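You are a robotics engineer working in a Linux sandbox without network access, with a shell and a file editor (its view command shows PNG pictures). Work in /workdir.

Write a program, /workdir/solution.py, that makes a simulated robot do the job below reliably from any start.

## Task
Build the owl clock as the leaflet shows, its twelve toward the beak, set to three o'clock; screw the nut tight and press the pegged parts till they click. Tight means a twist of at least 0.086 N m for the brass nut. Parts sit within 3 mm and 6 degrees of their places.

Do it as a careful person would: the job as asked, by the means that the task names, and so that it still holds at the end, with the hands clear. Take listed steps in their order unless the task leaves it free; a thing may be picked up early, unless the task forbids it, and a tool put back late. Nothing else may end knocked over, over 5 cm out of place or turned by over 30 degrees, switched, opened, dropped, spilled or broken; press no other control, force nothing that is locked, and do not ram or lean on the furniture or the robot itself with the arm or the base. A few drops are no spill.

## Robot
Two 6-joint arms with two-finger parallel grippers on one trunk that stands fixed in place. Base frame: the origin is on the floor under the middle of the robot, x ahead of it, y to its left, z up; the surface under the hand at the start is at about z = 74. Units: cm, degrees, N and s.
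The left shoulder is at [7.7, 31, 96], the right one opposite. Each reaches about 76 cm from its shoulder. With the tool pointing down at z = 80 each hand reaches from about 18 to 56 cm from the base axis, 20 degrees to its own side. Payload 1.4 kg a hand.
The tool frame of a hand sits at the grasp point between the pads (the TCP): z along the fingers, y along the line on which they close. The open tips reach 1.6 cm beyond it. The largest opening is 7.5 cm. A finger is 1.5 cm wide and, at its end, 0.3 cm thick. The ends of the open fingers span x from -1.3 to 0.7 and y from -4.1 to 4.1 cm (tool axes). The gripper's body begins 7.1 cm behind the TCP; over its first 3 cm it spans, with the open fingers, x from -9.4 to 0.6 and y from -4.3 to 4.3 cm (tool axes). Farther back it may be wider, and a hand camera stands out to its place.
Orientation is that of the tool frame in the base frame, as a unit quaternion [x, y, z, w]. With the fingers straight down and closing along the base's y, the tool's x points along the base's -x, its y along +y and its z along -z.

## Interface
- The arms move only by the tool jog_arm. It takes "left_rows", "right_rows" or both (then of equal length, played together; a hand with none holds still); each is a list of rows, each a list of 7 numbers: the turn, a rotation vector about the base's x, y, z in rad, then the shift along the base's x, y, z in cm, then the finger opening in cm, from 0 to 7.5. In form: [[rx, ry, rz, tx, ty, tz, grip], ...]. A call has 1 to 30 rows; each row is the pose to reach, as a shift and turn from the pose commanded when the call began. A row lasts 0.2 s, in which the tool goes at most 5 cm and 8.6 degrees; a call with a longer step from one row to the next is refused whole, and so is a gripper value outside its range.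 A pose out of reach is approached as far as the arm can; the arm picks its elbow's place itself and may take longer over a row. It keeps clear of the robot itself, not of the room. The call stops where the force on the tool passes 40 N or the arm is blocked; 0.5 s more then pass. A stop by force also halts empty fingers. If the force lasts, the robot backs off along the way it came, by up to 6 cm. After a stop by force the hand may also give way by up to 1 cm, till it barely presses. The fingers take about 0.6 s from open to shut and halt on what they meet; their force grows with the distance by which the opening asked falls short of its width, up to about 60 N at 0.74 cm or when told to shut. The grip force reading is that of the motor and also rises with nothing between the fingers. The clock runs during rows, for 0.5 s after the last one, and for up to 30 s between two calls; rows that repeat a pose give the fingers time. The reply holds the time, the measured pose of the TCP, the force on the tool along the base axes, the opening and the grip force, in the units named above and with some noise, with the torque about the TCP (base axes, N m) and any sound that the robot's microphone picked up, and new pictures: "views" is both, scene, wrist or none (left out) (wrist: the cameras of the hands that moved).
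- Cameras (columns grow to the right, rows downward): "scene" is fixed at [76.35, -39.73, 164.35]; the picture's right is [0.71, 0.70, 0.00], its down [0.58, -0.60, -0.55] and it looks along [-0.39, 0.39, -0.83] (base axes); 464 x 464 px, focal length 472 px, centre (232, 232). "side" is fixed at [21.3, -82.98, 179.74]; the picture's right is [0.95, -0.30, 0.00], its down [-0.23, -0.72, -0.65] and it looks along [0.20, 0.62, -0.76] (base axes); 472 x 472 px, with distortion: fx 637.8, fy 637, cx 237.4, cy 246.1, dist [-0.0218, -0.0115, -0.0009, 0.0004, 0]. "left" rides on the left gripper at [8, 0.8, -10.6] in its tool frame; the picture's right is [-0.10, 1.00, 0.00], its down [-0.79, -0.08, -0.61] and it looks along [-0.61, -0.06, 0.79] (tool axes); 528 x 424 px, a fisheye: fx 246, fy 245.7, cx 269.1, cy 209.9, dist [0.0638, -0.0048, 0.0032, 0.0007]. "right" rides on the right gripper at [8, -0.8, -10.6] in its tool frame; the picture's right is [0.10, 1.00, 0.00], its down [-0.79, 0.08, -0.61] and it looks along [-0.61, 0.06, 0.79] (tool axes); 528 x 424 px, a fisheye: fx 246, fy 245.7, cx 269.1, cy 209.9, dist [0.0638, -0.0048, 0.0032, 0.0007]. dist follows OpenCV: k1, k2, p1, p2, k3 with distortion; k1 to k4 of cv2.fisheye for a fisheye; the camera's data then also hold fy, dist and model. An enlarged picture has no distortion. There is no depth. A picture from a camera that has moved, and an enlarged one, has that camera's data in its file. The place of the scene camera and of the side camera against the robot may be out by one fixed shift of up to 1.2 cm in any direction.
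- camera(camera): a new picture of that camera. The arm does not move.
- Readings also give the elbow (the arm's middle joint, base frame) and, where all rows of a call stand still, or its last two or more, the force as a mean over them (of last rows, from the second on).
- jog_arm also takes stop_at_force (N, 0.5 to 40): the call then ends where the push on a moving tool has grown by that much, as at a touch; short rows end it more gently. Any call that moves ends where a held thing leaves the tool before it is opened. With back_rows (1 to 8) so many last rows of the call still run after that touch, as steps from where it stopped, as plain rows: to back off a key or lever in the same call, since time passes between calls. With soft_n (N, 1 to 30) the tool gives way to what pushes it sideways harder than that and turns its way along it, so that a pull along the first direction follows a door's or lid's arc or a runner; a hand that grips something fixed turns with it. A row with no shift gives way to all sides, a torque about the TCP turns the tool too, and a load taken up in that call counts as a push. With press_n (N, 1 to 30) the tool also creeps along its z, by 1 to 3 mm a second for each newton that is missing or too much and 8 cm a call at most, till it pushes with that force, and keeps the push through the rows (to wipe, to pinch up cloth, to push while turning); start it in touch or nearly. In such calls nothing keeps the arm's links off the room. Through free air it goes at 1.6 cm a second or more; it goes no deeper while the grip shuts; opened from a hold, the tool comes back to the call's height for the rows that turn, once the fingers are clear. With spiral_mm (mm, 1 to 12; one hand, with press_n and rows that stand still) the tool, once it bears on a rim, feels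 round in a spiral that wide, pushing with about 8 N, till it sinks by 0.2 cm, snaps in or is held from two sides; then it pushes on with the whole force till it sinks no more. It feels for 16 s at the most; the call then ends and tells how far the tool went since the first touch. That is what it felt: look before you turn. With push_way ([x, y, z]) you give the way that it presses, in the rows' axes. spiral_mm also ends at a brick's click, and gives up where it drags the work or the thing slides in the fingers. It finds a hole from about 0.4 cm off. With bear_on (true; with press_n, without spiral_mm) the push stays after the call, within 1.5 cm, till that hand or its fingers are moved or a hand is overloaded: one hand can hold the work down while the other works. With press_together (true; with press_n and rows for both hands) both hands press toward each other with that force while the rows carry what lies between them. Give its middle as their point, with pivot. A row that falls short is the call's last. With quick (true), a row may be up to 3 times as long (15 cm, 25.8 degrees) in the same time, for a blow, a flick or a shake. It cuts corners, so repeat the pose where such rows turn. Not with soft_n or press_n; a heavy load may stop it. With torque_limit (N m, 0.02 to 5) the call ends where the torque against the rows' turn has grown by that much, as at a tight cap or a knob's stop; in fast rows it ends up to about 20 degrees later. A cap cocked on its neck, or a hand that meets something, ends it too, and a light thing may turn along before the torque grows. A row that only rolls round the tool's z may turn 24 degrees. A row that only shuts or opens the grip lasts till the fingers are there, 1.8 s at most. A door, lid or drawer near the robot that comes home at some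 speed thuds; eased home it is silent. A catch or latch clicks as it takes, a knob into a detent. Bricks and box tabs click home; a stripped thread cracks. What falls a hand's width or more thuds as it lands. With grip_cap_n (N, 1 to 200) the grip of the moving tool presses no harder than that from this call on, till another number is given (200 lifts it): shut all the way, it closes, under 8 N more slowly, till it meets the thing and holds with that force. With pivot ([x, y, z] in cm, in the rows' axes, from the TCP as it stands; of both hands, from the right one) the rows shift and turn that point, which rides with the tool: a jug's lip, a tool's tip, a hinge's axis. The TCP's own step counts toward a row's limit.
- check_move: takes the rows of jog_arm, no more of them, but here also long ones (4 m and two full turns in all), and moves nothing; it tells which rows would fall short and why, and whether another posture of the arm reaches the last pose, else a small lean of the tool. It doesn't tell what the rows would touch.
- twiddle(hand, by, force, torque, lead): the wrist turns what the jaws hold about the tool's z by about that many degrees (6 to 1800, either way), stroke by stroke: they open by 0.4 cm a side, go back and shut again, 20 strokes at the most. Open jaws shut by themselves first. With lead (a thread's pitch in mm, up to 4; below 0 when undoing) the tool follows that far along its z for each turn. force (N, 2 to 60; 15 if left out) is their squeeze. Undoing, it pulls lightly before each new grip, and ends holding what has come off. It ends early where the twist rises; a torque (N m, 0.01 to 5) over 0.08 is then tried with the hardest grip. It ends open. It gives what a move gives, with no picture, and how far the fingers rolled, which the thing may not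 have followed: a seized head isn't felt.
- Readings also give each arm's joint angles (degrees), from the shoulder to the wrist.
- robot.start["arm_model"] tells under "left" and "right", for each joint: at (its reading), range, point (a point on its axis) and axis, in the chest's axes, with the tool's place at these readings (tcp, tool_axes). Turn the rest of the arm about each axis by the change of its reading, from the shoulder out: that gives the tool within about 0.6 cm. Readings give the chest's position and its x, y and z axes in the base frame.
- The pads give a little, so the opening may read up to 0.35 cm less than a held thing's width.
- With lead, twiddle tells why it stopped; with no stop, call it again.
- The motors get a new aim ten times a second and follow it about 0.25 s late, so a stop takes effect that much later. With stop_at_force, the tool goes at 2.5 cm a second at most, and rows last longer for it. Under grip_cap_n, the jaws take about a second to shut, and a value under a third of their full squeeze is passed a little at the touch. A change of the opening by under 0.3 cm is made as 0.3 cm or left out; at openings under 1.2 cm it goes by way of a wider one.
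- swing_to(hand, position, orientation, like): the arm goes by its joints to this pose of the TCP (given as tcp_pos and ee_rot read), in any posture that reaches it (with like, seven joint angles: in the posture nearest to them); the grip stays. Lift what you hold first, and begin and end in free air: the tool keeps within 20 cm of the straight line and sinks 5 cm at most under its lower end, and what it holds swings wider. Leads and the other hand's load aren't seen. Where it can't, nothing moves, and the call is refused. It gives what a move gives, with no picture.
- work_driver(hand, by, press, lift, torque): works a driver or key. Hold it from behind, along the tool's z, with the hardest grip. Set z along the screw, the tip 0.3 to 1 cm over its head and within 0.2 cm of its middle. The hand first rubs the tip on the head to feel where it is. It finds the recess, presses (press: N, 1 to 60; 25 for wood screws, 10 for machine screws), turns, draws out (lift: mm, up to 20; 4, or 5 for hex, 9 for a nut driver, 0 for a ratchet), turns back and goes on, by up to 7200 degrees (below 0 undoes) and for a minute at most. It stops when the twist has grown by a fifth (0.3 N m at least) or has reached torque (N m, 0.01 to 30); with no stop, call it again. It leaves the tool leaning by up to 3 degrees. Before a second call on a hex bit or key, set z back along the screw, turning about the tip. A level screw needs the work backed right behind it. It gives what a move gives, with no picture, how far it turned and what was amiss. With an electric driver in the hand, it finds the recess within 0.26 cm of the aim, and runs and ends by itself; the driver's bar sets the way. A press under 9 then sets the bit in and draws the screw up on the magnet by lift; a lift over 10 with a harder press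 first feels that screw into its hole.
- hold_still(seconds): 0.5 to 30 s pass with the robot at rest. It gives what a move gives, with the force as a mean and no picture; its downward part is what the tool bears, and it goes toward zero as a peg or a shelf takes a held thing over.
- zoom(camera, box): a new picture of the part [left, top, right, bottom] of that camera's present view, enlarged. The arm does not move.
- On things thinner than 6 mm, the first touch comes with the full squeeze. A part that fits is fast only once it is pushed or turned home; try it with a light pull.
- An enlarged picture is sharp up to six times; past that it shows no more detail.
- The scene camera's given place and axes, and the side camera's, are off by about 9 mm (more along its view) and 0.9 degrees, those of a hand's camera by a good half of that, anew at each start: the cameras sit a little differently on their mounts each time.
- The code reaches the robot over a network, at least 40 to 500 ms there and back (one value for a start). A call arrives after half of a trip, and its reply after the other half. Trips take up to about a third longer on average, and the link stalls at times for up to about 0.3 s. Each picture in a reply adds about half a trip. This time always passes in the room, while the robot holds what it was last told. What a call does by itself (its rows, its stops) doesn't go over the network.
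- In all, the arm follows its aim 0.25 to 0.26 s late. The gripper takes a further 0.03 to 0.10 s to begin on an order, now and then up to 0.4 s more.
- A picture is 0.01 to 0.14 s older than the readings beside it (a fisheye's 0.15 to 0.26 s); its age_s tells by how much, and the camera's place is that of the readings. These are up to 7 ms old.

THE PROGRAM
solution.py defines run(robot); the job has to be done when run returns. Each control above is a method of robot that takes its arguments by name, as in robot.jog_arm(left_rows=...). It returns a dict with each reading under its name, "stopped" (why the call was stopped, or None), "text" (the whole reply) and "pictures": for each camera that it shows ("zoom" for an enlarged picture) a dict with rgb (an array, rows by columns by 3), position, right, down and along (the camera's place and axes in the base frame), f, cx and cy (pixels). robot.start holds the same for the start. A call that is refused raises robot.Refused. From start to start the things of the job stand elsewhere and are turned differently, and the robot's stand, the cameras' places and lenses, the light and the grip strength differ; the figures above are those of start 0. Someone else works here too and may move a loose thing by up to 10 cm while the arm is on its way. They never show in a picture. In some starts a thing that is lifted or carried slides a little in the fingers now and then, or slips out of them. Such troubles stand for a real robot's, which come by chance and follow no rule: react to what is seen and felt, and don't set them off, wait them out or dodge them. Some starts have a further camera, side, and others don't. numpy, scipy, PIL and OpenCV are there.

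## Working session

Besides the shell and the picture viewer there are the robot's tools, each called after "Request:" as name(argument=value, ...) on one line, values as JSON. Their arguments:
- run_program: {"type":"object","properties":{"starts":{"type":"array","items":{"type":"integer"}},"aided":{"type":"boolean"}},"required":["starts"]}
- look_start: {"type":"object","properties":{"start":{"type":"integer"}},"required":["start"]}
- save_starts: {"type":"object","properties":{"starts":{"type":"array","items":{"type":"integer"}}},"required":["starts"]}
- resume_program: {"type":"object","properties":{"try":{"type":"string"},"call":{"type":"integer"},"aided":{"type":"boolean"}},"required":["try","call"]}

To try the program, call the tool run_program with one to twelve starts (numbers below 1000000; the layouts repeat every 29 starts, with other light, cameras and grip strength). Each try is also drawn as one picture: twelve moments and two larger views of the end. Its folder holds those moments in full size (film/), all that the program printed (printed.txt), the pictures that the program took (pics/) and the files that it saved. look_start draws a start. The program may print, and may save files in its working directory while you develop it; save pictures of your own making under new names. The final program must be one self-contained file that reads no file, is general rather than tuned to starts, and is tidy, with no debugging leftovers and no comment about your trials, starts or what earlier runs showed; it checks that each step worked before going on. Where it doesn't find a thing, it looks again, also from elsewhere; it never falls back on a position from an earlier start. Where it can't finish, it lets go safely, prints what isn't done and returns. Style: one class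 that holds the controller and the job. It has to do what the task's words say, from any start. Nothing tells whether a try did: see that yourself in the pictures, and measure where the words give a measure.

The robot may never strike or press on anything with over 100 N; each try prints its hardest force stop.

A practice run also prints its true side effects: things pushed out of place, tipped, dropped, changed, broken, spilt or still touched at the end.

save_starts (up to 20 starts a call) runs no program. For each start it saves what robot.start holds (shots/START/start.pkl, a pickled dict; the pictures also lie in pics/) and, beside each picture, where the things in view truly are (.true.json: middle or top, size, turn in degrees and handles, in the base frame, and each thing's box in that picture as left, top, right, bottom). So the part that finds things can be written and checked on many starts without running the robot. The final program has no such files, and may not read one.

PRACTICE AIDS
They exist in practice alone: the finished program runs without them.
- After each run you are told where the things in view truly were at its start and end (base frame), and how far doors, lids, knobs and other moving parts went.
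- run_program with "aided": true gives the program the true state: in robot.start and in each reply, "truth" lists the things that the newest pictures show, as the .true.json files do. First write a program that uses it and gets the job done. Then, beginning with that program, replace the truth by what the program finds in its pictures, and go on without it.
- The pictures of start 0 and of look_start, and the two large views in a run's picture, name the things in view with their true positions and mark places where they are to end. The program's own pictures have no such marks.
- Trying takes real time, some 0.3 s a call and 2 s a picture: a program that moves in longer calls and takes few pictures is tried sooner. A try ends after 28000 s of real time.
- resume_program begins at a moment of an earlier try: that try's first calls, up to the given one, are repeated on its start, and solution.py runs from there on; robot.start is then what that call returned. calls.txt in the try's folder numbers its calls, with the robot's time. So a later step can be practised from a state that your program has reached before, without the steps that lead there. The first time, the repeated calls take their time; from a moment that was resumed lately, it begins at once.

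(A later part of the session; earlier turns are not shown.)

```bash
cd /workdir && cat src/d_controller.py src/e_planning.py
```

```text
# ------------------------------------------------------------------ the controller and the job

# An arm's errors: of its base, joint zeros, sag, backlash, the tool's seat, and a rest that wanders.
BASE, ZERO, SAG, BACKLASH, SEAT, WANDER = (slice(6 * k, 6 * k + 6) for k in range(6))
ARM_SPREAD = np.r_[.7, .7, .9, np.array([.8, 1.2, .8, 1, 1, 1, 2, 2, 1.5, .01, .05, .08, .3, .3, .01,
                                         .15, .1, .06, .1, .12, .06]) * DEG,
                   .3, .3, .3, np.array([.5, .5, 4, .05, .05, .06, .1, .08, .08]) * DEG]
ARM_USUAL = np.r_[np.zeros(15), np.array([.4, .3, 0, -.2, -.1, 0, -.03, -.13, -.02]) * DEG, np.zeros(12)]
FRICTION = np.array([.5, 1.3, 1.1, .8, .75, .75]) * DEG
STIFFNESS, PLAY = np.array([80, 80, 80, 10, 10, 10]), .2 * DEG
WAYS, RUN_UP, EASE = np.array([1, 1, 1, -1, 1, 1]), 3 * DEG, FRICTION * [.4, .6, .6, .6, .4, .6]
FINGER_POINTS = np.unique((np.vstack([body.points for body in gripper_model(0)[2:]]) / .35).round(), axis=0,
                          return_index=True)[1]
FINGER_POINTS = np.vstack([body.points for body in gripper_model(0)[2:]])[FINGER_POINTS]
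FINGER_POINTS = FINGER_POINTS[FINGER_POINTS[:, 2] > -5]
REGRASP_COST = 3.
HOVER, ON_PEG = .5, .3
HELD_SPREAD = np.array([.04, .06, .04, .6 * DEG, 1.5 * DEG, 1.5 * DEG])
SLID_SPREAD = np.array([.3, .08, .3, 1.5 * DEG, 8 * DEG, 3 * DEG])
OFFSETS = np.array(list(itertools.product(np.linspace(-.36, .36, 25), repeat=2)))
CARRY_GRIP, NUT_GRIP, FIRM_GRIP = 30, 32, 55
NUT_PITCH, NUT_RUN, NUT_TWIST = .1, .6, .12


class OwlClockBuilder:
    """Finds the parts, carries each to its place on the board and makes it fast."""

    def __init__(self, robot):
        self.robot = robot
        self.reply = robot.start
        self.state = np.tile(ARM_USUAL, 2)
        self.spread = np.diag(np.tile(ARM_SPREAD, 2) ** 2)
        self.arms = [self.describe_arm(index, hand) for index, hand in enumerate(HANDS)]
        self.things = []
        self.board = None
        self.steps = leaflet_steps()
        self.working = self.arms[0]
        self.clicked = False
        self.lost_at = None
        self.twists = []
        self.known_table = np.zeros((0, 2))

    # -------------------------------------------------------------- where the arms are

    def describe_arm(self, index, hand):
        start = self.robot.start
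        model = start['arm_model'][hand]
        chest = np.subtract(start[hand + '_tcp_pos'], model['tcp'])
        shoulder = chest + [*model['point'][0][:2], model['point'][1][2]]
        q = self.joint_angles(hand, model['at'])
        limits = np.sort([self.joint_angles(hand, ends) for ends in np.transpose(model['range'])], axis=0)
        tool = forward(shoulder, q)
        mount = inverse(tool) @ self.camera_reading(start['pictures'][hand])
        return Record(hand=hand, shoulder=shoulder, limits=limits,
                      errors=np.arange(36) + 36 * index, q=q, aim=tool, anchored=False, pull=np.zeros(6),
                      friction=np.array([FRICTION, -FRICTION]), given_mount=mount, mount=mount,
                      gap=start[hand + '_finger_gap'], grip=7.5, holds=None, approaches=0)

    @staticmethod
    def joint_angles(hand, readings):
        """The six joint angles, those of the mirrored right arm counted like the left arm's."""
        q = np.array(readings)[[0, 1, 3, 4, 5, 6]] * DEG
        return q if hand == 'left' else q * [-1, 1, 1, 1, -1, -1] + [0, 0, 0, 0, np.pi, 0]

    @staticmethod
    def camera_reading(picture):
        axes = np.array([picture['right'], picture['down'], picture['along']]).T
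        return pose(picture['position'], Rotation.from_matrix(axes).as_matrix())

    @staticmethod
    def bending(errors, q, pull):
        """By how much the joints truly differ from their readings; pull tells which way each last went."""
        pitch = np.cumsum(q[..., 1:4], -1) - [0, ELBOW_BEND, 0]
        load = np.zeros(q.shape)
        load[..., 3:0:-1] = np.cumsum((np.sin(pitch) * [7.5, 5, 1.4])[..., ::-1], -1)
        load[..., 4] = .6 * np.cos(q[..., 4]) * np.cos(pitch[..., 2])
        return errors[ZERO] + errors[SAG] * load + errors[BACKLASH] * pull + errors[WANDER]

    def tool(self, arm, state=None, q=None):
        """Where the fingers truly are, or would be at the readings q."""
        errors = (self.state if state is None else state)[arm.errors]
        q = arm.q if q is None else q
        chain = forward((0, 0, 0), q + self.bending(errors, q, arm.pull))
        return nudge(nudge(pose(arm.shoulder), errors[BASE]) @ chain, errors[SEAT])

    def camera(self, arm, state=None):
        return self.tool(arm, state) @ arm.mount

    def solve(self, arm, T, pull=0.):
        """The readings at which the fingers truly are at T (one pose or many), and the reach to spare."""
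        errors = self.state[arm.errors]
        base, seat = nudge(pose(arm.shoulder), errors[BASE]), nudge(np.eye(4), errors[SEAT])
        bent, spare = backward(np.zeros(3), inverse(base) @ T @ inverse(seat))
        return bent - self.bending(errors, bent, pull), spare

    def joints_for(self, arm, T, pull=0.):
        return self.solve(arm, T, pull)[0]

    def room(self, arm, T):
        """How freely the arm reaches T (one pose or many): 1 or more is ample, below 0 is not at all."""
        q, spare = self.solve(arm, T)
        to_limits = np.minimum(q - arm.limits[0], arm.limits[1] - q).min(-1)
        return np.minimum((spare - .3) / 3, (to_limits - 3 * DEG) / (12 * DEG))

    def note_joints(self, arm, q):
        keep = np.exp(-np.abs(q - arm.q).sum() / (40 * DEG))
        wander = arm.errors[WANDER]
        self.state[wander] *= keep
        self.spread[wander] *= keep
        self.spread[:, wander] *= keep
        self.spread[wander, wander] += (1 - keep ** 2) * ARM_SPREAD[WANDER] ** 2
        arm.pull = np.clip(arm.pull + (q - arm.q) / PLAY, -1, 1)
        arm.q = q

    def listen(self, reply):
        self.clicked |= any(line.startswith('heard') and ('snap' in line or 'click' in line)
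                            for line in reply['text'].splitlines())
        return reply

    def note(self, reply):
        """Takes in the readings of a reply; the TCP's place sharpens the rounded joint angles."""
        self.reply = self.listen(reply)
        for arm in self.arms:
            q = self.joint_angles(arm.hand, reply[arm.hand + '_joint angles'])
            places = np.array([forward(arm.shoulder, q + change)[:3, 3]
                               for change in np.vstack([np.zeros(6), 1e-4 * np.eye(6)])])
            slope = (places[1:] - places[0]).T / 1e-4
            miss = reply[arm.hand + '_tcp_pos'] - places[0]
            self.note_joints(arm, q + slope.T @ np.linalg.solve(slope @ slope.T + 100 * np.eye(3), miss))
            arm.gap = reply[arm.hand + '_finger_gap']
        return reply

    # -------------------------------------------------------------- moving

    def play(self, arm, aims, **options):
        """Commands the poses one a row, with rows put in where a step is too long."""
        rows = []
        for before, aim in zip([arm.aim] + aims, aims):
            step = step_between(before, aim)
            count = int(max(np.linalg.norm(step[:3]) / 4.8, np.linalg.norm(step[3:]) / (8.3 * DEG))) + 1
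            rows += [nudge(before, step * k / count) for k in range(1, count + 1)]
        for first in range(0, len(rows), 30):
            batch = rows[first:first + 30]
            numbers = [[*turn_of(aim @ inverse(arm.aim)), *(aim - arm.aim)[:3, 3], arm.grip] for aim in batch]
            reply = self.robot.jog_arm(**{arm.hand + '_rows': np.array(numbers).tolist()}, **options)
            arm.aim = batch[-1]
            self.note(reply)
            if reply['stopped'] or 'out of reach' in reply['text']:
                self.lose_aim(arm)
                break
        if arm.holds and arm.gap < arm.holds.width - .35:
            raise InterruptedError(f'the {arm.holds.kind} has left the fingers')
        return reply

    def lose_aim(self, arm):
        """After a call that chose its own end, the commanded pose is known only roughly."""
        arm.aim, arm.anchored = forward(arm.shoulder, arm.q), False

    def anchor(self, arm):
        """In free air, makes the commanded pose known again by commanding the present one."""
        if arm.anchored:
            return
        here = forward(arm.shoulder, arm.q)
        try:
            reply = self.robot.swing_to(hand=arm.hand, position=here[:3, 3].tolist(),
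                                        orientation=Rotation.from_matrix(here[:3, :3]).as_quat().tolist(),
                                        like=list(self.reply[arm.hand + '_joint angles']))
        except self.robot.Refused:
            return
        arm.aim, arm.anchored = here, not reply['stopped']
        self.note(reply)

    def glide(self, arm, path, speed=3.5, crawl=.3, hold=0, **options):
        """Follows a path of joint angles smoothly, each motor leading by its joint's friction."""
        path = np.array([arm.q, *np.clip(path, arm.limits[0] + 2.5 * DEG, arm.limits[1] - 2.5 * DEG)])
        places = np.array([forward(arm.shoulder, q)[:3, 3] for q in path])
        lengths = np.maximum(np.linalg.norm(np.diff(places, axis=0), axis=1),
                             np.linalg.norm(np.diff(path, axis=0), axis=1) / (2.5 * DEG))
        marks = np.r_[0, np.cumsum(lengths + 1e-6)]
        left, pace, ticks = 0., crawl, []
        while left < marks[-1]:
            ticks.append(marks[-1] - left)
            left += min(pace, speed, 1.2 + np.sqrt(1.2 * (marks[-1] - left)))
            pace *= 1.6
        lead = backward(arm.shoulder, arm.aim)[0] - arm.q
        rest, aims = arm.q, []
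        for tick in ticks[::-1]:
            q = np.array([np.interp(tick, marks, column) for column in path.T])
            moving = np.abs(q - rest) > .08 * DEG
            lead = np.where(moving, np.where(q > rest, *arm.friction), lead + rest - q)
            rest = np.where(moving, q, rest)
            aims.append(forward(arm.shoulder, q + lead))
            lead = lead + q - rest
        return self.play(arm, aims + aims[-1:] * hold, **options)

    def line(self, arm, start, end):
        """Joint angles along the straight line between two true poses."""
        step = step_between(start, end)
        count = int(max(np.linalg.norm(step[:3]) / 2, np.linalg.norm(step[3:]) / (8 * DEG))) + 1
        return [self.joints_for(arm, nudge(start, step * k / count)) for k in range(1, count + 1)]

    def set_grip(self, arm, opening, **options):
        arm.grip = float(np.clip(opening, 0, 7.5))
        return self.play(arm, [arm.aim], **options)

    # -------------------------------------------------------------- where the things are

    def add_thing(self, kind, place, on=None):
        """Gives a thing six slots in the filter: x, y and yaw, and a rise and two tilts that are mostly nil."""
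        thing = Record(kind=kind, model=MODELS[kind], slots=len(self.state) + np.arange(6),
                       on=None, z=TABLE, taken=None, in_hand=None, slid=False, width=0., done=False)
        self.state = np.r_[self.state, np.zeros(6)]
        self.spread = np.pad(self.spread, (0, 6))
        self.things.append(thing)
        self.put(thing, place, on)
        return thing

    def put(self, thing, place, on=None, spread=1.):
        """Takes the thing to lie level at this place, known to spread cm, on the table or on a thing."""
        local = place if on is None else inverse(self.place(on)) @ place
        thing.on, thing.z = on, local[2, 3]
        self.state[thing.slots] = local[0, 3], local[1, 3], yaw_of(local), 0, 0, 0
        self.spread[thing.slots] = self.spread[:, thing.slots] = 0
        self.loosen(thing, spread)

    def loosen(self, thing, spread):
        turn = 1e-3 if thing.kind in ROUND else spread / (8 if thing.kind == 'board' else 3)
        self.spread[thing.slots, thing.slots] += np.array([spread, spread, turn, 0, 0, 0]) ** 2

    def tilt(self, thing, place):
        """Takes the thing to lie tilted as this pose is, at a height that is known only roughly."""
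        self.state[thing.slots[4:]] = step_between(self.place(thing), place)[3:5]
        self.spread[thing.slots[3:], thing.slots[3:]] += np.array([.3, .08, .08]) ** 2

    def place(self, thing, state=None):
        for arm in self.arms:
            if arm.holds is thing:
                return self.tool(arm, state=state) @ thing.in_hand
        x, y, yaw, rise, *tilts = (self.state if state is None else state)[thing.slots]
        local = flat(x, y, thing.z + rise, yaw) @ pose(turn=(*tilts, 0))
        return local if thing.on is None else self.place(thing.on, state) @ local

    def snap(self, arm, points=None):
        """A picture by the hand's camera, enlarged on the world points if some are given."""
        if points is None:
            picture = self.listen(self.robot.camera(camera=arm.hand))['pictures'][arm.hand]
        else:
            lens = self.robot.start['pictures'][arm.hand]
            size = np.array(lens['rgb'].shape[1::-1])
            pixels = np.clip(project(lens, apply(inverse(self.camera(arm)), points)), 0, size)
            half = np.clip(np.ptp(pixels, axis=0).max() / 2, 64, 150)
            middle = np.clip((pixels.max(0) + pixels.min(0)) / 2, half + 1, size - half - 1)
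            corners = [int(v) for v in np.r_[middle - half, middle + half]]
            picture = self.listen(self.robot.zoom(camera=arm.hand, box=corners))['pictures']['zoom']
        self.note_joints(arm, backward(arm.shoulder, self.camera_reading(picture) @ inverse(arm.given_mount))[0])
        return dict(picture, smooth=cv2.GaussianBlur(picture['rgb'].astype('f4'), (0, 0), .7))

    def bounds(self, thing, margin):
        """World points round a thing, that far outside it."""
        corners = np.vstack([body.corners for body in thing.model])
        return apply(self.place(thing), (corners[:, None] + margin * np.c_[circle(1, 8), np.zeros(8)]).reshape(-1, 3))

    def hand_screens(self, arm):
        """The hand and what it holds, with poses in its camera's frame."""
        hand = inverse(arm.mount)
        held = [(arm.holds.model, hand @ arm.holds.in_hand, .12)] if arm.holds else []
        return [(gripper_model(arm.gap), hand, .1), (GRIPPER_BODY, hand, .3)] + held

    def screens(self, arm, seen):
        """What may hide a thing from the arm's camera, with poses in the camera's frame."""
        back = inverse(self.camera(arm))
        near = [thing for thing in self.lying(seen) if thing is not self.board
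                and np.linalg.norm((self.place(thing) - self.place(seen))[:2, 3]) < 25]
        return (self.hand_screens(arm)[:2 if seen is arm.holds else 3]
                + [(thing.model, back @ self.place(thing), .4 if thing.kind == 'face' and not seen.on else .12)
                   for thing in near])

    @staticmethod
    def fit_floor(thing, T):
        """The covariance that the faults of a model leave in a fit at T, however sharp the picture."""
< truncated lines 281-411 >
... in (-1, 1)] + [camera])

    def load_points(self, arm):
        """Points on the hand and on what it holds, in the tool's frame."""
        points = self.hand_points(arm, arm.gap, arm.grip)
        if arm.holds is None:
            return points
        return np.vstack([points] + [apply(arm.holds.in_hand, body.points[::4]) for body in arm.holds.model])

    def park(self, arm):
        self.travel(arm, upright(27, arm.shoulder[1] * 1.5, 94, np.sign(arm.shoulder[1]) * 35 * DEG), 88)

    def use(self, arm):
        """Gives this arm the table: the other one goes aside."""
        if self.working is not arm:
            self.park(self.working)
            self.working = arm

    def travel(self, arm, goal, height=0., **options):
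        """Rises over what lies on the way, swings across by the joints and comes down to the goal."""
        self.use(arm)
        self.anchor(arm)
        arm.approaches = 0
        start = self.tool(arm)
        q0, q1 = arm.q, self.joints_for(arm, goal)
        shares = np.linspace(0, 1, int(np.abs(q1 - q0).max() / (2 * DEG)) + 2)
        swing = np.array([forward(arm.shoulder, q0 + share * (q1 - q0)) for share in shares])
        swing[:, :3, 3] += np.outer(1 - shares, (start - swing[0])[:3, 3]) + np.outer(shares, (goal - swing[-1])[:3, 3])
        heights = self.relief(margin=1.5)
        if np.linalg.norm((goal - start)[:2, 3]) > 6:
            heights = np.maximum(heights, TABLE + (2.9 if arm.holds else 6.4))
        above = self.clearance(heights, swing, self.load_points(arm))
        height = max(height, (swing[:, 2, 3] - above).max() + 1.3)
        swing[:, 2, 3] = np.interp(shares, (0, 1), (max(height, start[2, 3]), max(height, goal[2, 3])))
        first, last = (raised(T, max(0, height - T[2, 3])) for T in (start, goal))
        path = [*self.line(arm, start, first), *self.joints_for(arm, swing[1:-1]), *self.line(arm, last, last)]
        return self.glide(arm, path + self.line(arm, last, goal), **options)

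    def shift(self, arm, goal, **options):
        """Goes straight to the goal."""
        return self.glide(arm, self.line(arm, self.tool(arm), goal), **options)

    # -------------------------------------------------------------- fine moves

    def play_joints(self, arm, aims, **options):
        return self.play(arm, [forward(arm.shoulder, q) for q in aims], **options)

    def slopes(self, arm, q):
        """How fast the tool rises as each joint turns."""
        heights = np.array([self.tool(arm, q=q + change)[2, 3] for change in np.vstack([np.zeros(6), 1e-4 * np.eye(6)])])
        return (heights[1:] - heights[0]) / 1e-4

    def approach(self, arm, goal, height):
        """Backs off upward and comes to stand a height above a goal, by the shoulder alone short of it.

        Every joint arrives from its usual side, so that its friction and backlash are known.
        """
        side = (WAYS < 0).astype(int), np.arange(6)
        q = self.joints_for(arm, goal, WAYS)
        q[1] += height / self.slopes(arm, q)[1]
        end = q + arm.friction[side]
        away = end - WAYS * (RUN_UP + 2 * FRICTION)
        rising = np.where([0, 1, 1, 0, 0, 0], away, backward(arm.shoulder, arm.aim)[0])
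        arm.approaches += 1
        self.play_joints(arm, [rising, away, away, *np.linspace(end - WAYS * RUN_UP, end, 6), end, end - WAYS * EASE])
        arm.pull = WAYS
        note('approach', (q - arm.q) / DEG, self.landing(arm, goal))
        arm.friction[side] += np.clip(q - arm.q, -.8 * DEG, .8 * DEG) / min(8, .7 + arm.approaches)

    def landing(self, arm, goal, load=np.eye(4)):
        """How far off the tool, or a load in it, will be when the shoulder alone has brought it down to a goal."""
        q = arm.q.copy()
        for _ in range(2):
            q[1] += (goal - self.tool(arm, q=q) @ load)[2, 3] / self.slopes(arm, q)[1]
        return (self.tool(arm, q=q) @ load - goal)[:2, 3]

    def dip(self, arm, depth):
        """Lowers the tool by the shoulder alone, while friction holds the other joints."""
        rest = backward(arm.shoulder, arm.aim)[0]
        end = rest.copy()
        end[1] = max(rest[1], arm.q[1] + arm.friction[0, 1]) - depth / self.slopes(arm, arm.q)[1]
        return self.play_joints(arm, [*np.linspace(rest, end, 7)[1:], end])

    def come_down(self, arm, goal, height, slack=.2):
        """After an approach, approaches anew till the tool will land near the goal, and lowers it there."""
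        for _ in range(6):
            if np.linalg.norm(self.landing(arm, goal)) < slack:
                break
            self.approach(arm, goal, height)
        for share in (.93, 1, 1):
            depth = (self.tool(arm) - goal)[2, 3]
            if depth > .07:
                self.dip(arm, share * depth)
        note('down', (goal - self.tool(arm))[:3, 3])

    def strain(self, arm, force, q):
        """By how much each motor has to be set off from its joint to press straight down with a force."""
        return -force * self.slopes(arm, q) / 100 / STIFFNESS

    def push(self, arm, force):
        lead = np.where(WAYS > 0, *arm.friction) * [.4, 1, 1, 1, .4, .4]
        start, end = backward(arm.shoulder, arm.aim)[0], arm.q + lead + self.strain(arm, force, arm.q)
        return self.play_joints(arm, [*np.linspace(start, end, 5)[1:], end])

    def relax(self, arm):
        """Takes the push off."""
        return self.play_joints(arm, np.linspace(backward(arm.shoulder, arm.aim)[0], arm.q, 5)[1:])

    # -------------------------------------------------------------- planning

    @staticmethod
    def openings(grasp):
        """The openings with which the fingers may come down round a part, the widest first."""
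        return [min(7.5, grasp.width + spare) for spare in (2., 1.1)]

    def grasp_costs(self, arm, grasps, places, maps, spare):
        """For a part lying at each of the places, what each grasp costs; inf where it can't be done."""
        tools = places[..., None, :, :] @ np.array([grasp.tool for grasp in grasps])
        room = np.minimum(self.room(arm, tools), self.room(arm, raised(tools, 3)) + .1)
        costs = np.where(room > 0, 4 * (1 - np.minimum(room, 1)) ** 2, np.inf)
        for index, grasp in enumerate(grasps):
            points = self.hand_points(arm, grasp.width, min(7.5, grasp.width + spare))
            for heights, penalty in zip(maps, (np.inf, 1.5)):
                open_ = np.isfinite(costs[..., index])
                if open_.any():
                    blocked = self.clearance(heights, tools[..., index, :, :][open_], points) < .05
                    costs[..., index][open_] += np.where(blocked, penalty, 0)
        return costs

    @staticmethod
    def fitting_costs(grasps):
        return np.array([grasp.cost + ((grasp.lean / DEG - 5) / 10) ** 2 for grasp in grasps])

    def goal_of(self, job):
        """Where a step's part belongs. The parts on the shaft are centred on the movement."""
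        goal = self.place(self.board) @ job.place
        if job.top > 6:
            goal[:2, 3] = self.place(self.named('movement')[0])[:2, 3]
        return goal

    def named(self, kind):
        return [thing for thing in self.things if thing.kind == kind]

    def placing_costs(self, arm, job, part):
        """What each grasp costs at a step's place, and the turn that a round part should have there."""
        grasps = GRASPS[job.kind]
        maps = [self.relief(part, margin) for margin in (.2, .5)]
        costs = self.grasp_costs(arm, grasps, self.goal_of(job)[None], maps, .9)[0]
        costs += self.fitting_costs(grasps)
        if job.kind == 'nut':
            strokes = self.plan_strokes(self.goal_of(job))
            costs += [abs(wrap(self.heading(self.goal_of(job) @ grasp.tool) - strokes.start + .3))
                      if strokes.arm is arm and strokes.lean == grasp.lean else np.inf for grasp in grasps]
        turns = np.zeros(len(grasps))
        if job.kind in ROUND:
            best = costs.reshape(-1, len(LEANS)).argmin(0) * len(LEANS) + np.arange(len(LEANS))
            best = np.resize(best, len(grasps))
            turns = np.array([grasps[b].heading - grasp.heading for b, grasp in zip(best, grasps)])
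            costs = costs[best]
        return costs, turns

    def free_spots(self, part, yaws):
        """Poses on the free table, between the things, where the part could be laid down."""
        outlines = [apply(self.place(thing), body.corners)[:, :2] for thing in self.things for body in thing.model]
        self.known_table = cv2.convexHull(np.vstack(outlines + [self.known_table]).astype('f4'))[:, 0]
        spots = np.array([flat(x, y, TABLE, yaw) for x in np.arange(24, 56, 2.) for y in np.arange(-34, 56, 2.)
                          if cv2.pointPolygonTest(self.known_table, (x, y), True) > 3 for yaw in yaws])
        points = np.vstack([body.points[::3] for body in part.model] + [np.zeros((1, 3))]) * [1, 1, 0]
        return spots[self.clearance(self.relief(part, 1.6), spots, points) > -.01]

    def plan(self, job, part):
        """The cheapest next move for a part: to its place, or to a spot where it can be taken anew."""
        grasps, here = GRASPS[job.kind], self.place(part)
        maps = [self.relief(part, margin) for margin in (.3, .9)]
        plans, picks, ends = [], [], []
        for arm in self.arms:
            picking = self.grasp_costs(arm, grasps, here[None], maps, 1.1)[0]
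            picking += [1.5 * sum(hand is arm and tried is grasp for hand, tried in job.tried) for grasp in grasps]
            placing, turns = self.placing_costs(arm, job, part)
            best = (picking + placing).argmin()
            plans.append(Record(cost=picking[best] + placing[best], arm=arm, part=part, grasp=grasps[best],
                                turn=turns[best], spot=None))
            picking += [grasp.cost / 3 + (grasp.lean / DEG / 35) ** 2 + 2 * (grasp.lean > 48 * DEG) for grasp in grasps]
            picks += [(picking[k], arm, grasps[k]) for k in picking.argsort()[:5] if np.isfinite(picking[k])]
            ends += [(placing[k], arm, grasps[k]) for k in placing.argsort()[:24] if np.isfinite(placing[k])]
        least = min((end[0] for end in ends), default=np.inf) + REGRASP_COST
        if picks and min(plan.cost for plan in plans) > least:
            spots = self.free_spots(part, [0] if part.kind in ROUND else np.arange(0, 360, 20) * DEG)
            onward = np.min([cost + self.grasp_costs(arm, [grasp], spots, maps, 1.1)[:, 0]
                             for cost, arm, grasp in ends], axis=0)
            onward += np.linalg.norm(spots[:, :2, 3] - here[:2, 3], axis=1) / 60
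            order = onward.argsort()[:400]
            for cost, arm, grasp in picks:
                yaws = np.arange(0, 360, 30) * DEG if job.kind in ROUND else np.zeros(1)
                turned = spots[order, None] @ spin(2, yaws)
                total = cost + onward[order, None] + self.grasp_costs(arm, [grasp], turned, maps, 1.1)[..., 0]
                best = np.unravel_index(total.argmin(), total.shape)
                plans.append(Record(cost=total[best] + REGRASP_COST, arm=arm, part=part, grasp=grasp,
                                    turn=0., spot=turned[best]))
        return min(plans, key=lambda plan: plan.cost)

    def plan_drag(self, part):
        """The arm, the touch behind a part or else on its top, and the nearer spot to which the way is free."""
        here, heights, plans = self.place(part), self.relief(part, .7), []
        points = np.vstack([body.points for body in part.model])
        for arm, turn in itertools.product(self.arms, np.arange(-60, 61, 15) * DEG):
            outward = np.arctan2(*(here[:3, 3] - arm.shoulder)[1::-1]) + turn
            along = flat(*middle_of(part.model), 0, outward - yaw_of(here))
            ahead, aside, up = apply(inverse(along), points).T
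            edge = ahead[np.abs(aside) < 1].max()
            touches = [Record(width=1., cost=cost + abs(side) / 20, tool=along @ tool_on_part(
                           Record(x=x, y=0, heading=side * DEG, low=z, high=z), lean))
                       for x, z, cost in ((edge + .8, .1, 0), (edge - .5, up.max(), 15), (0, up.max(), 20))
                       for side in (-50, -25, 0, 25, 50) for lean in LEANS]
            for length in range(3, 16, 2):
                spots = np.array([pose(apply(flat(yaw=outward), [-way, 0, 0])) @ here for way in np.linspace(0, length, 16)])
                if self.clearance(heights, spots[2:], points[::3] * [1, 1, 0]).min() < -.01:
                    break
                costs = self.grasp_costs(arm, touches, spots[[0, -1]], [heights], 0).sum(0)
                costs += [touch.cost - length * np.cos(turn) for touch in touches]
                plans.append(Record(cost=costs.min(), arm=arm, touch=touches[costs.argmin()], spot=spots[-1]))
        plans = [plan for plan in plans if np.isfinite(plan.cost)]
        if not plans:
            raise RuntimeError(f'the {part.kind} is out of reach')
        return min(plans, key=lambda plan: plan.cost)

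    def working_costs(self, places):
        """For the board at each of the places, how hard its pegs are to reach."""
        return sum(np.min([self.grasp_costs(arm, GRASPS[job.kind], places @ job.place, [], 0)
                           + self.fitting_costs(GRASPS[job.kind]) for arm in self.arms], axis=(0, 2)).clip(0, 99)
                   for job in self.steps if job.kind != 'face')

    def plan_board_shift(self):
        """The arm, grasp and spot for a small shift of the board that brings far pegs within reach, or None."""
        here, grasps, heights = self.place(self.board), GRASPS['board'], self.relief(self.board, .8)
        present = self.working_costs(here[None])[0]
        log('working cost', present)
        if present < 70:
            return None
        middle = flat(*middle_of(self.board.model))
        outline = np.vstack([body.points[::3] for body in self.board.model[:4]]) * [1, 1, 0]
        ways = np.array([[here @ middle @ flat(share * x, share * y, 0, share * turn * DEG) @ inverse(middle)
                          for share in (.4, .7, 1)] for x, y in np.vstack([circle(4, 12), circle(2, 6), [0, 0]])
                         for turn in range(-24, 25, 8)])
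        spots = ways[self.clearance(heights, ways, outline).min(1) > -.01, -1]
        if not len(spots):
            return None
        costs = np.array([self.grasp_costs(arm, grasps, spots, [heights], 1.1)
                          + self.grasp_costs(arm, grasps, here[None], [heights], 1.1) for arm in self.arms])
        costs += self.fitting_costs(grasps) / 3 + self.working_costs(spots)[:, None]
        arm, spot, grasp = np.unravel_index(costs.argmin(), costs.shape)
        log('after shift', costs.min(), six(inverse(here @ middle) @ spots[spot] @ middle), grasps[grasp].lean / DEG)
        return Record(arm=self.arms[arm], grasp=grasps[grasp], spot=spots[spot]) if costs.min() < present else None
```

```bash
cd /workdir && sed -n 278,381p src/d_controller.py; sed -n 1,35p src/e_planning.py
```

```text
    @staticmethod
    def fit_floor(thing, T):
        """The covariance that the faults of a model leave in a fit at T, however sharp the picture."""
        large = thing.kind == 'board'
        depth = np.r_[inverse(T)[:3, 3], 0, 0, 0] * (.001 if large else .006)
        return np.outer(depth, depth) + np.diag(np.r_[[.012] * 3, [(.06 if large else .6) * DEG] * 3] ** 2)

    def measure(self, arm, picture, thing, span=0., near=None):
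        """Fits a lying thing in a picture and, if the fit is good, updates the filter with it.

        The thing is sought up to span from where it is thought to be, or from the pose near.
        """
        guess = inverse(self.camera(arm)) @ self.place(thing)
        slots, below = arm.errors, thing
        while below:
            slots, below = np.r_[slots, below.slots], below.on
        slope = np.zeros((6, len(self.state)))
        for slot in slots:
            state = self.state.copy()
            state[slot] += 1e-4
            slope[:, slot] = step_between(guess, inverse(self.camera(arm, state)) @ self.place(thing, state)) / 1e-4
        large, floor, screens = thing.kind == 'board', self.fit_floor(thing, guess), self.screens(arm, thing)
        start = guess if near is None else inverse(self.camera(arm)) @ near
        if span:
            turns = [0.] if thing.kind in ROUND else np.arange(-2, 3) * (1.5 if large else 6) * DEG
            start = search_plane(picture, thing.model, start, span, turns, screens)
        leeway = .3 + span + np.linalg.norm((start - guess)[:3, 3])
        loose = slope @ self.spread @ slope.T + floor
        loose += np.diag([leeway, leeway, .02, .001, .001, 1e-3 if thing.kind in ROUND else .1 + leeway / 8]) ** 2
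        reaches = (16, 10, 6, 4, 3) if np.sqrt(loose[2, 2]) > .3 or not (large or span) else (10, 6, 4, 3)
        fit = fit_edges(picture, thing.model, guess, loose, screens, start, reaches)
        if fit.score < .5 or fit.count < (60 if large else 14):
            return None
        for _ in range(2):
            expected = slope @ self.spread @ slope.T + floor
            weights = np.linalg.inv(expected)
            narrowed = np.linalg.inv(fit.information + weights)
            step = narrowed @ fit.evidence
            fit.surprise = step @ weights @ step + (step - fit.step) @ fit.information @ (step - fit.step)
            if fit.surprise < 30:
                break
            log('  surprise', thing.kind, fit.surprise, fit.step / UNITS)
            self.loosen(thing, leeway)
            self.spread[arm.errors[WANDER], arm.errors[WANDER]] += (3 * ARM_SPREAD[WANDER]) ** 2
        else:
            return None
        gain = self.spread @ slope.T @ weights
        self.state += gain @ step
        self.spread -= gain @ (expected - narrowed) @ gain.T
        self.spread = (self.spread + self.spread.T) / 2
        return fit

    def mind_tab(self, arm, picture, part):
        """Turns the loose movement's square by quarters, so that its tab lies where the picture shows it."""
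        seen = inverse(self.camera(arm)) @ self.place(part)
        marks = tab_marks(picture, seen, self.screens(arm, part))
        log('tab', marks * 100)
        self.state[part.slots[2]] += np.argmax(marks * [1.3, 1, 1, 1]) * np.pi / 2

    def measure_held(self, arm, picture):
        """Fits the held part in a picture: as it was taken, unless it fits clearly better as having slid."""
        def fit_with(spread, starts, reaches):
            freedom = to_part @ np.diag(spread ** 2) @ to_part.T + floor / 2
            if part.kind in ROUND:
                freedom[5] = freedom[:, 5] = [0, 0, 0, 0, 0, 1e-8]
            fit = max((fit_edges(picture, part.model, guess, freedom + floor, screens, inverse(arm.mount) @ start, reaches)
                       for start in starts), key=lambda fit: fit.score)
            weighed = np.linalg.solve(freedom + floor, fit.step)
            fit.in_hand = nudge(part.taken, freedom @ weighed)
            fit.score *= fit.count >= 14 and fit.step @ weighed < 20
            return fit

        part = arm.holds
        guess, to_part = inverse(arm.mount) @ part.taken, np.kron(np.eye(2), part.taken[:3, :3].T)
        floor, screens = self.fit_floor(part, guess), self.screens(arm, part)
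        fit = max((fit_with(HELD_SPREAD, [part.in_hand], reaches) for reaches in ((4, 3), (10, 6, 4, 3))),
                  key=lambda fit: fit.score)
        if fit.score < .85:
            slid = fit_with(SLID_SPREAD, [pose((x, 0, z), (0, tilt * DEG, 0)) @ part.taken for x in (-.5, 0, .5)
                                          for z in (0, .5) for tilt in (-10, 0, 10)], (16, 10, 6, 4, 3))
            if slid.score > max(.5, fit.score + .12):
                log('SLID', part.kind, step_between(inverse(part.taken), inverse(slid.in_hand)) / UNITS, fit.score, slid.score)
                fit, part.taken, part.slid = slid, slid.in_hand, True
        if fit.score < .5:
            return None
        part.in_hand = fit.in_hand
        return fit

    def calibrate_camera(self, arm):
        """Finds how the camera sits on the hand from pictures of the fingers."""
        given = inverse(arm.given_mount)
        spread = np.diag([.5, .5, .5, .007, .007, .007]) ** 2
        information, evidence, start = np.linalg.inv(spread), np.zeros(6), None
        for opening in (7.5, 4.5, 2):
            self.set_grip(arm, opening)
            model = gripper_model(arm.gap)
            picture = self.snap(arm, None if start is None else apply(self.tool(arm), stack(circle(arm.gap / 2 + 2), 0)))
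            fit = fit_edges(picture, model, given, spread, [(GRIPPER_BODY, given, .5)], start,
                            (25, 16, 10, 6, 4, 3) if start is None else (10, 6, 4, 3))
            if fit.score > .5:
                information, evidence = information + fit.information, evidence + fit.evidence
                start = nudge(given, np.linalg.solve(information, evidence))
                arm.mount = inverse(start)
        self.set_grip(arm, 7.5)

    # -------------------------------------------------------------- keeping clear

    def lying(self, without=None):
        return [thing for thing in self.things
                if thing is not without and all(thing is not arm.holds for arm in self.arms)]

    def relief(self, without=None, margin=.25):
        """A map of the heights of the lying things, each grown by the margin."""
        heights = np.full(MAP_SHAPE, TABLE, 'f4')
        solids = [(apply(self.place(thing), body.corners), body.opaque)
                  for thing in self.lying(without) for body in thing.model]
        for corners, filled in sorted(solids, key=lambda item: item[0][:, 2].max()):
            outline = cv2.convexHull(map_cells(corners).astype('i4')[:, ::-1].copy())
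            cv2.drawContours(heights, [outline], 0, float(corners[:, 2].max()), cv2.FILLED if filled else 1)
        return grown(heights, margin)

    @staticmethod
    def clearance(heights, tools, points):
        """How far points, riding with one tool pose or many, stay above a map of heights."""
        world = points @ np.swapaxes(tools[..., :3, :3], -1, -2) + tools[..., None, :3, 3]
        cells = map_cells(world)
        return (world[..., 2] - heights[cells[..., 0], cells[..., 1]]).min(-1)

    @staticmethod
    def hand_points(arm, *gaps):
        """Points on the fingers at these openings and on the camera, in the tool's frame."""
        camera = apply(arm.mount, stack(box(0, 0, 1.3), -2.6, -1.3, 0))
        return np.vstack([FINGER_POINTS * [1, side, 1] + [0, side * gap / 2, 0]
                          for gap in gaps for side in (-1, 1)] + [camera])

    def load_points(self, arm):
        """Points on the hand and on what it holds, in the tool's frame."""
        points = self.hand_points(arm, arm.gap, arm.grip)
        if arm.holds is None:
```

```bash
cd /workdir && cat src/g_handling.py
```

```text
    # -------------------------------------------------------------- taking and laying down

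    def lose(self, part, reason):
        self.lost_at = self.place(part)[:3, 3]
        self.forget(part)
        raise InterruptedError(f'the {part.kind} {reason}')

    def reach_for(self, arm, part, tool, height):
        """Brings the tool down from a height to a pose that is given in a part's frame, correcting by sight."""
        planned = self.place(part)
        self.travel(arm, raised(planned @ tool, 5), hold=1)
        if part.on:
            self.look_at_board(arm)
        if not self.look_at(arm, part, 1.8):
            self.lose(part, 'is not where it was')
        change = step_between(planned, self.place(part))
        if np.linalg.norm(change[:2]) > 1.2 or abs(change[5]) > 12 * DEG:
            raise InterruptedError(f'the {part.kind} lies a little elsewhere')
        self.approach(arm, self.place(part) @ tool, height)
        if not (self.look_at(arm, part) or self.look_at(arm, part, 1.)):
            self.lose(part, 'has gone from under the hand')
        self.come_down(arm, self.place(part) @ tool, height)

    def rise(self, arm, height):
        self.shift(arm, raised(self.tool(arm), height), hold=1)

    def hold(self, arm, part):
        part.taken = part.in_hand = inverse(self.tool(arm)) @ self.place(part)
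        part.width, part.slid, arm.holds = arm.gap, False, part

    def take(self, arm, part, grasp):
        """Shuts the fingers on a part with a grasp."""
        goal, heights = self.place(part) @ grasp.tool, self.relief(part, .5)
        arm.grip = next((gap for gap in self.openings(grasp)
                         if self.clearance(heights, goal, self.hand_points(arm, gap)) > .05), self.openings(grasp)[-1])
        self.reach_for(arm, part, grasp.tool, grasp.high - grasp.low + .6)
        at = six(inverse(self.place(part) @ grasp.tool) @ self.tool(arm))
        opening = arm.grip
        self.set_grip(arm, 0, grip_cap_n=CARRY_GRIP)
        self.loosen(part, .3)
        log('gripped at', at, 'gap', arm.gap, grasp.width)
        if not -.5 < arm.gap - grasp.width < .3:
            self.set_grip(arm, opening)
            raise InterruptedError(f'the fingers have missed the {part.kind}')
        self.look_at(arm, part, .6)
        self.hold(arm, part)

    def look_at_held(self, arm, picture=None):
        fit = self.measure_held(arm, picture or self.snap(arm, self.bounds(arm.holds, 1)))
        if not fit:
            raise InterruptedError(f'the {arm.holds.kind} has slid in the fingers')
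        return fit

    def pick(self, arm, part, grasp):
        self.take(arm, part, grasp)
        self.rise(arm, 1.8)
        fit = self.look_at_held(arm)
        log('lifted', six(grasp.tool @ part.taken), six(grasp.tool @ part.in_hand), fit.score)

    def let_go(self, arm, on=None, spare=1.):
        part = arm.holds
        place = self.place(part)
        arm.holds = None
        self.put(part, place, on, .3)
        self.set_grip(arm, arm.gap + spare)

    def lay_down(self, arm, spot):
        part = arm.holds
        self.travel(arm, raised(spot @ inverse(part.in_hand), 2.5), hold=1)
        self.measure_held(arm, self.snap(arm, self.bounds(part, 1)))
        self.approach(arm, spot @ inverse(part.in_hand), .8)
        self.dip(arm, self.place(part)[2, 3] - TABLE + .2)
        self.let_go(arm)
        part.z = TABLE
        self.rise(arm, 3)
        if not self.look_at(arm, part, 1.2):
            self.lose(part, 'is not where it was laid down')

    def put_aside(self, arm):
        """Lays the held part on the nearest free spot that the hand reaches."""
        part = arm.holds
        grasp = Record(tool=inverse(part.in_hand), width=part.width)
        spots = self.free_spots(part, np.arange(0, 360, 20) * DEG)
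        maps = [self.relief(part, margin) for margin in (.3, .9)]
        costs = self.grasp_costs(arm, [grasp], spots, maps, 1.1)[:, 0]
        costs += np.linalg.norm((spots - self.place(part))[:, :2, 3], axis=1) / 15
        self.lay_down(arm, spots[costs.argmin()])

    def drag(self, part):
        """Draws a part that no grasp reaches along the table with the fingertips."""
        plan = self.plan_drag(part)
        arm, touch = plan.arm, plan.touch
        arm.grip = touch.width
        self.reach_for(arm, part, touch.tool, 1.6)
        self.push(arm, 4)
        path = self.line(arm, self.tool(arm), plan.spot @ touch.tool)
        self.glide(arm, [q + self.strain(arm, 4, q) for q in path], speed=1., hold=1)
        log('dragged', arm.hand, touch.cost, six(self.place(part)), six(self.tool(arm) @ inverse(touch.tool)), force(self, arm))
        self.put(part, self.tool(arm) @ inverse(touch.tool))
        part.z = TABLE
        self.relax(arm)
        self.rise(arm, 4)
        if not self.look_at(arm, part, 1.8):
            self.lose(part, 'has not kept up with the fingertips')

    def shift_board(self):
        """Where pegs lie out of reach, takes the board by its frame and slides it a little."""
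        plan = self.plan_board_shift()
        if plan is None:
            return
        self.take(plan.arm, self.board, plan.grasp)
        aim = plan.spot @ plan.grasp.tool
        self.shift(plan.arm, aim, speed=1., hold=1)
        lag = step_between(self.place(self.board), plan.spot)
        self.shift(plan.arm, nudge(plan.spot, lag * [1, 1, 0, 0, 0, 1]) @ plan.grasp.tool, speed=1., hold=1)
        log('board shifted', lag / UNITS, step_between(self.place(self.board), plan.spot) / UNITS)
        self.relax(plan.arm)
        self.let_go(plan.arm)
        self.board.z = TABLE
        self.seek_board(plan.arm)

    def empty_hand(self, job):
        """After a setback, gets rid of what the working hand holds, or takes note that it is gone."""
        arm = self.working
        part = arm.holds
        if part is None:
            return
        if part is job.part:
            self.let_go(arm, self.board)
        elif arm.gap < part.width - .35:
            self.lost_at, arm.holds = self.place(part)[:3, 3], None
            self.forget(part)
        else:
            self.put_aside(arm)

    # -------------------------------------------------------------- fitting a part

    def look_at_work(self, arm, job):
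        """Measures the board, the held part and the shaft, if the part is to go on it."""
        part, before = arm.holds, self.goal_of(job)
        if not self.look_at_board(arm):
            self.rise(arm, 3)
            self.seek_board(arm)
            return False
        goal = self.goal_of(job)
        picture = self.snap(arm, np.vstack([self.bounds(part, 1), apply(goal, stack(circle(2.5), 0))]))
        fits = [self.look_at_held(arm, picture),
                self.measure(arm, picture, self.named('movement')[0] if job.top > 6 else self.board)]
        tips = apply(inverse(part.in_hand), self.hand_points(arm, arm.gap))[:, 2].min()
        if tips < -.03 or part.slid and job.kind in POINTERS + ('cap',):
            raise InterruptedError(f'the {job.kind} has slid in the fingers')
        note('look', [fit and round(float(fit.score), 2) for fit in fits], six(inverse(part.taken) @ part.in_hand))
        return np.linalg.norm((goal - before)[:2, 3]) < 1

    def mouth(self, job, turn):
        """The part's pose where it just meets its peg or shaft."""
        return raised(self.goal_of(job) @ flat(yaw=turn), job.top - job.place[2, 3])

    def depth(self, arm, job):
        """How far the held part has passed the top of its peg or shaft."""
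        return (self.mouth(job, 0) - self.place(arm.holds))[2, 3]

    def come_over_peg(self, arm, job, turn):
        """Carries the held part to 2 cm above its peg."""
        for _ in range(4):
            part = arm.holds
            seated = self.goal_of(job) @ flat(yaw=turn) @ inverse(part.in_hand)
            if min(self.room(arm, seated), self.room(arm, raised(seated, job.top - job.place[2, 3] + 2))) < -.08:
                break
            self.travel(arm, raised(self.mouth(job, turn), 2) @ inverse(part.in_hand), hold=1)
            if self.look_at_work(arm, job):
                return
        raise InterruptedError(f'the {job.kind} cannot be put in as it is held')

    def thread_on(self, arm, job, turn):
        """Lowers the held part over its peg or shaft. Each miss tells where the peg is not."""
        def catches(offsets):
            distances = np.linalg.norm(OFFSETS - offsets[..., None, :], axis=-1)
            return 1 / (1 + (distances / job.slack) ** 6)

        self.come_over_peg(arm, job, turn)
        along = flat(yaw=self.heading(self.tool(arm)))[:2, :2]
        belief = (1 + ((OFFSETS @ along / [.075, .055]) ** 2).sum(1) / 4) ** -3
        for attempt in range(12):
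            chances = catches(OFFSETS) @ belief
            for count in range(12):
                aim = flat(*OFFSETS[chances.argmax()]) @ self.mouth(job, turn)
                self.approach(arm, aim @ inverse(arm.holds.in_hand), HOVER)
                if count == 0 and not self.look_at_work(arm, job):
                    self.come_over_peg(arm, job, turn)
                    continue
                landing = self.landing(arm, self.mouth(job, turn), arm.holds.in_hand)
                if catches(landing) @ belief > chances.max() * (.85 - .05 * count):
                    break
            self.dip(arm, .7 - self.depth(arm, job))
            depth = self.depth(arm, job)
            if self.depth(arm, job) < ON_PEG + .08 and not self.clicked:
                self.push(arm, 4)
            log('dip', job.kind, attempt, count, landing @ along, depth, self.depth(arm, job))
            if self.depth(arm, job) > ON_PEG or self.clicked:
                return
            belief = belief * (1 - .85 * catches(landing))
        raise InterruptedError(f'the {job.kind} does not find its peg')

    def slide_down(self, arm, job):
        """Slides a part that is on its peg down till it is near its seat or held up."""
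        for attempt in range(2 if job.clicks else 6):
            left = (self.goal_of(job) - self.place(arm.holds))[:3, 3]
            if self.clicked or -left[2] < dict(nut=.95, face=.3, eye=.2).get(job.kind, .5):
                break
            beyond = min(.5, .3 * attempt + (-.05 if job.kind == 'face' else .3))
            self.shift(arm, pose(left - [0, 0, beyond]) @ self.tool(arm), speed=.4, hold=1)
            log('slid', (self.goal_of(job) - self.place(arm.holds))[:3, 3])

    def press_home(self, arm, forces):
        """Presses harder and harder till it clicks."""
        for newtons in forces:
            if self.clicked:
                break
            reply = self.push(arm, newtons)
            log('push', newtons, force(self, arm), self.tool(arm)[2, 3])
            if reply['stopped']:
                break
        self.relax(arm)

    def press_from_above(self, job):
        """Presses a part that sits on its peg with the fingertips."""
        part, (top, gap) = job.part, TOPS[job.kind]
        touches = touch_table(0, 0, top, gap)
        maps = [self.relief(part, margin) for margin in (.1, .4)] if job.top < 6 else []
        costs = [self.grasp_costs(arm, touches, self.place(part)[None], maps, 0)[0]
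                 + [(touch.lean / DEG / 12) ** 2 + 4 * (job.kind in POINTERS) * abs(np.cos(touch.heading))
                    for touch in touches] for arm in self.arms]
        index, best = np.unravel_index(np.argmin(costs), np.shape(costs))
        arm, touch = self.arms[index], touches[best]
        arm.grip = gap
        self.travel(arm, raised(self.place(part) @ touch.tool, 3), hold=1)
        if not self.look_at_board(arm):
            self.seek_board(arm)
            self.travel(arm, raised(self.place(part) @ touch.tool, 3), hold=1)
        self.approach(arm, self.place(part) @ touch.tool, .6)
        self.come_down(arm, self.place(part) @ touch.tool, .6, .12)
        self.press_home(arm, (6, 12, 17, 22, 26, 30, 34) if job.clicks else (4, 8))
        self.rise(arm, 3)

    def check_seat(self, arm, job):
        """Looks at a part on its peg. Returns how high above its seat it sits and how far it is turned."""
        part = job.part
        if not self.look_at_board(arm):
            self.seek_board(arm)
        picture = self.snap(arm, self.bounds(part, 1.5))
        if job.top > 6:
            self.measure(arm, picture, self.named('movement')[0])
        goal = self.goal_of(job)
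        seat = flat(*goal[:2, 3], self.place(part)[2, 3], yaw_of(self.place(part)))
        spread = np.diag([.035, .035, .3, .01, .01, 1e-3 if part.kind in ROUND else .1]) ** 2
        guess, screens = inverse(self.camera(arm)) @ seat, self.screens(arm, part)
        turns = [0.] if part.kind in ROUND else np.arange(-8, 9) * 4 * DEG
        model = [body for body in part.model if body.lines != 'hole' or part.kind == 'nut']
        starts = (guess, inverse(self.camera(arm)) @ flat(*goal[:3, 3], yaw_of(seat)),
                  search_plane(picture, model, guess, .5, turns, screens))
        fit = max((fit_edges(picture, model, guess, spread, screens, start, (16, 10, 6, 4, 3)) for start in starts),
                  key=lambda fit: fit.score)
        log('seat', job.kind, fit.score, fit.step / UNITS, part.z - job.place[2, 3], rel(self, job.kind))
        if fit.score < .5 or fit.count < 14 or np.linalg.norm(fit.step[:2]) > .25:
            return None
        found = nudge(seat, fit.step)
        self.put(part, flat(*found[:3, 3], yaw_of(found)), self.board, .05)
        return Record(height=(found - goal)[2, 3], turn=0. if part.kind in ROUND else wrap(yaw_of(found) - yaw_of(goal)))

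    # -------------------------------------------------------------- the nut

    @staticmethod
    def heading(tool):
        return np.arctan2(-tool[0, 1], tool[1, 1])

    def plan_strokes(self, place):
        """The arm, the lean and the two headings between which the nut can be turned farthest."""
        plans = []
        for arm, lean in itertools.product(self.arms, LEANS):
            outward = np.arctan2(*(place[:3, 3] - arm.shoulder)[1::-1])
            headings = outward + np.arange(110, -111, -5) * DEG
            tool = tool_on_part(Record(x=0, y=0, heading=0, low=.28, high=.65), lean)
            tools = pose(place[:3, 3]) @ spin(2, headings) @ tool
            free = np.minimum(self.room(arm, tools), self.room(arm, raised(tools, 2.5))) > .2
            runs = [[heading for _, heading in run]
                    for fits, run in itertools.groupby(zip(free, headings), lambda pair: pair[0]) if fits]
            longest = max(runs, key=len, default=[outward])
            plans.append(Record(arm=arm, lean=lean, tool=tool, outward=outward, start=longest[0], end=longest[-1]))
        return max(plans, key=lambda plan: plan.start - plan.end - 3 * plan.lean)

    def turn_to(self, strokes, heading):
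        """The angle by which the hand has to turn to a heading within the strokes' range."""
        return heading - strokes.outward - wrap(self.heading(self.tool(strokes.arm)) - strokes.outward)

    def swing_round(self, arm, tool, centre, angle):
        """The joints' path that turns a tool pose by an angle about the vertical through a centre."""
        return [self.joints_for(arm, pose(centre) @ flat(yaw=turn) @ pose(-centre) @ tool)
                for turn in np.linspace(0, angle, int(abs(angle) / (6 * DEG)) + 2)]

    def turn_held(self, arm, angle, force, **options):
        """Turns the held part about its own axis while pressing it down. Returns how far it went."""
        before = self.tool(arm)
        path = self.swing_round(arm, before, self.place(arm.holds)[:3, 3], angle)
        self.glide(arm, [q + self.strain(arm, force, q) for q in path], hold=1, **options)
        return wrap(self.heading(self.tool(arm)) - self.heading(before) - angle / 2) + angle / 2

    def retake_nut(self, job, strokes, heading, grip):
        """Turns the open hand to a heading above the nut, looks at it and takes it anew."""
        def goal():
            return flat(*self.goal_of(job)[:2, 3], self.place(nut)[2, 3], heading) @ strokes.tool

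        arm, nut = strokes.arm, job.part
        above, arm.grip = raised(self.tool(arm), 1.8), 4.4
        if np.linalg.norm((goal() - above)[:2, 3]) > 2:
            self.travel(arm, raised(goal(), 3))
        else:
            if not arm.anchored:
                self.shift(arm, above)
                self.anchor(arm)
            self.glide(arm, self.swing_round(arm, above, self.place(nut)[:3, 3], self.turn_to(strokes, heading)))
        self.approach(arm, goal(), 1.2)
        expected = nut.z
        if not self.check_seat(arm, job):
            raise InterruptedError('the nut does not show on the shaft')
        nut.z = max(job.place[2, 3], expected + .4 * (nut.z - expected))
        if np.linalg.norm(self.landing(arm, goal())) > 1.:
            raise InterruptedError('the nut is no longer under the hand')
        self.come_down(arm, goal(), 1.2)
        log('retake', nut.z, six(inverse(goal()) @ self.tool(arm)), rel(self, 'face'))
        self.set_grip(arm, 0, grip_cap_n=grip)
        self.put(nut, flat(*self.goal_of(job)[:2, 3], self.place(nut)[2, 3]), self.board, .05)
        self.hold(arm, nut)

    def stroke(self, job, strokes):
        """Turns the nut through one stroke, near its seat in short turns. Returns whether it is tight.

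        The twist that is read includes the joints' friction, so it is set against that of earlier turns.
        """
        arm, nut, seat = strokes.arm, job.part, job.place[2, 3]
        height, firm = min(self.place(nut)[2, 3] - TABLE - seat, NUT_RUN), 0
        for _ in range(30):
            left = self.turn_to(strokes, strokes.end)
            if firm == 2 or left > -5 * DEG:
                break
            far = (height - .07) / NUT_PITCH * 2 * np.pi
            angle = max(left, -5 * DEG if firm else min(-far, -15 * DEG))
            height += self.turn_held(arm, angle, 3 if height > .45 else 1, speed=3 if far > 1 else 1) / (2 * np.pi) * NUT_PITCH
            self.twists.append(self.reply[arm.hand + '_ft_torque'][2])
            firm = firm + 1 if height < .15 and self.twists[-1] > np.percentile(self.twists, 40) + NUT_TWIST else 0
            log('turned', round(height, 3), angle / DEG, self.twists[-1], firm, rel(self, 'nut'))
        self.relax(arm)
        self.let_go(arm, self.board, 2.)
        nut.z = seat + max(0, height)
        return firm == 2

    def screw_nut(self, job):
        """Screws the nut down stroke by stroke. The fingers slip on it before the thread takes harm."""
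        strokes = self.plan_strokes(self.goal_of(job))
        arm, grip = strokes.arm, NUT_GRIP
        for _ in range(int(20 * np.pi / (strokes.start - strokes.end + .1)) + 6):
            if arm.holds is None:
                self.retake_nut(job, strokes, strokes.start, grip)
            if self.stroke(job, strokes):
                return self.rise(arm, 3)
            if job.part.z <= job.place[2, 3]:
                grip = min(grip + 5, FIRM_GRIP)
        raise RuntimeError('the nut does not get tight')
```

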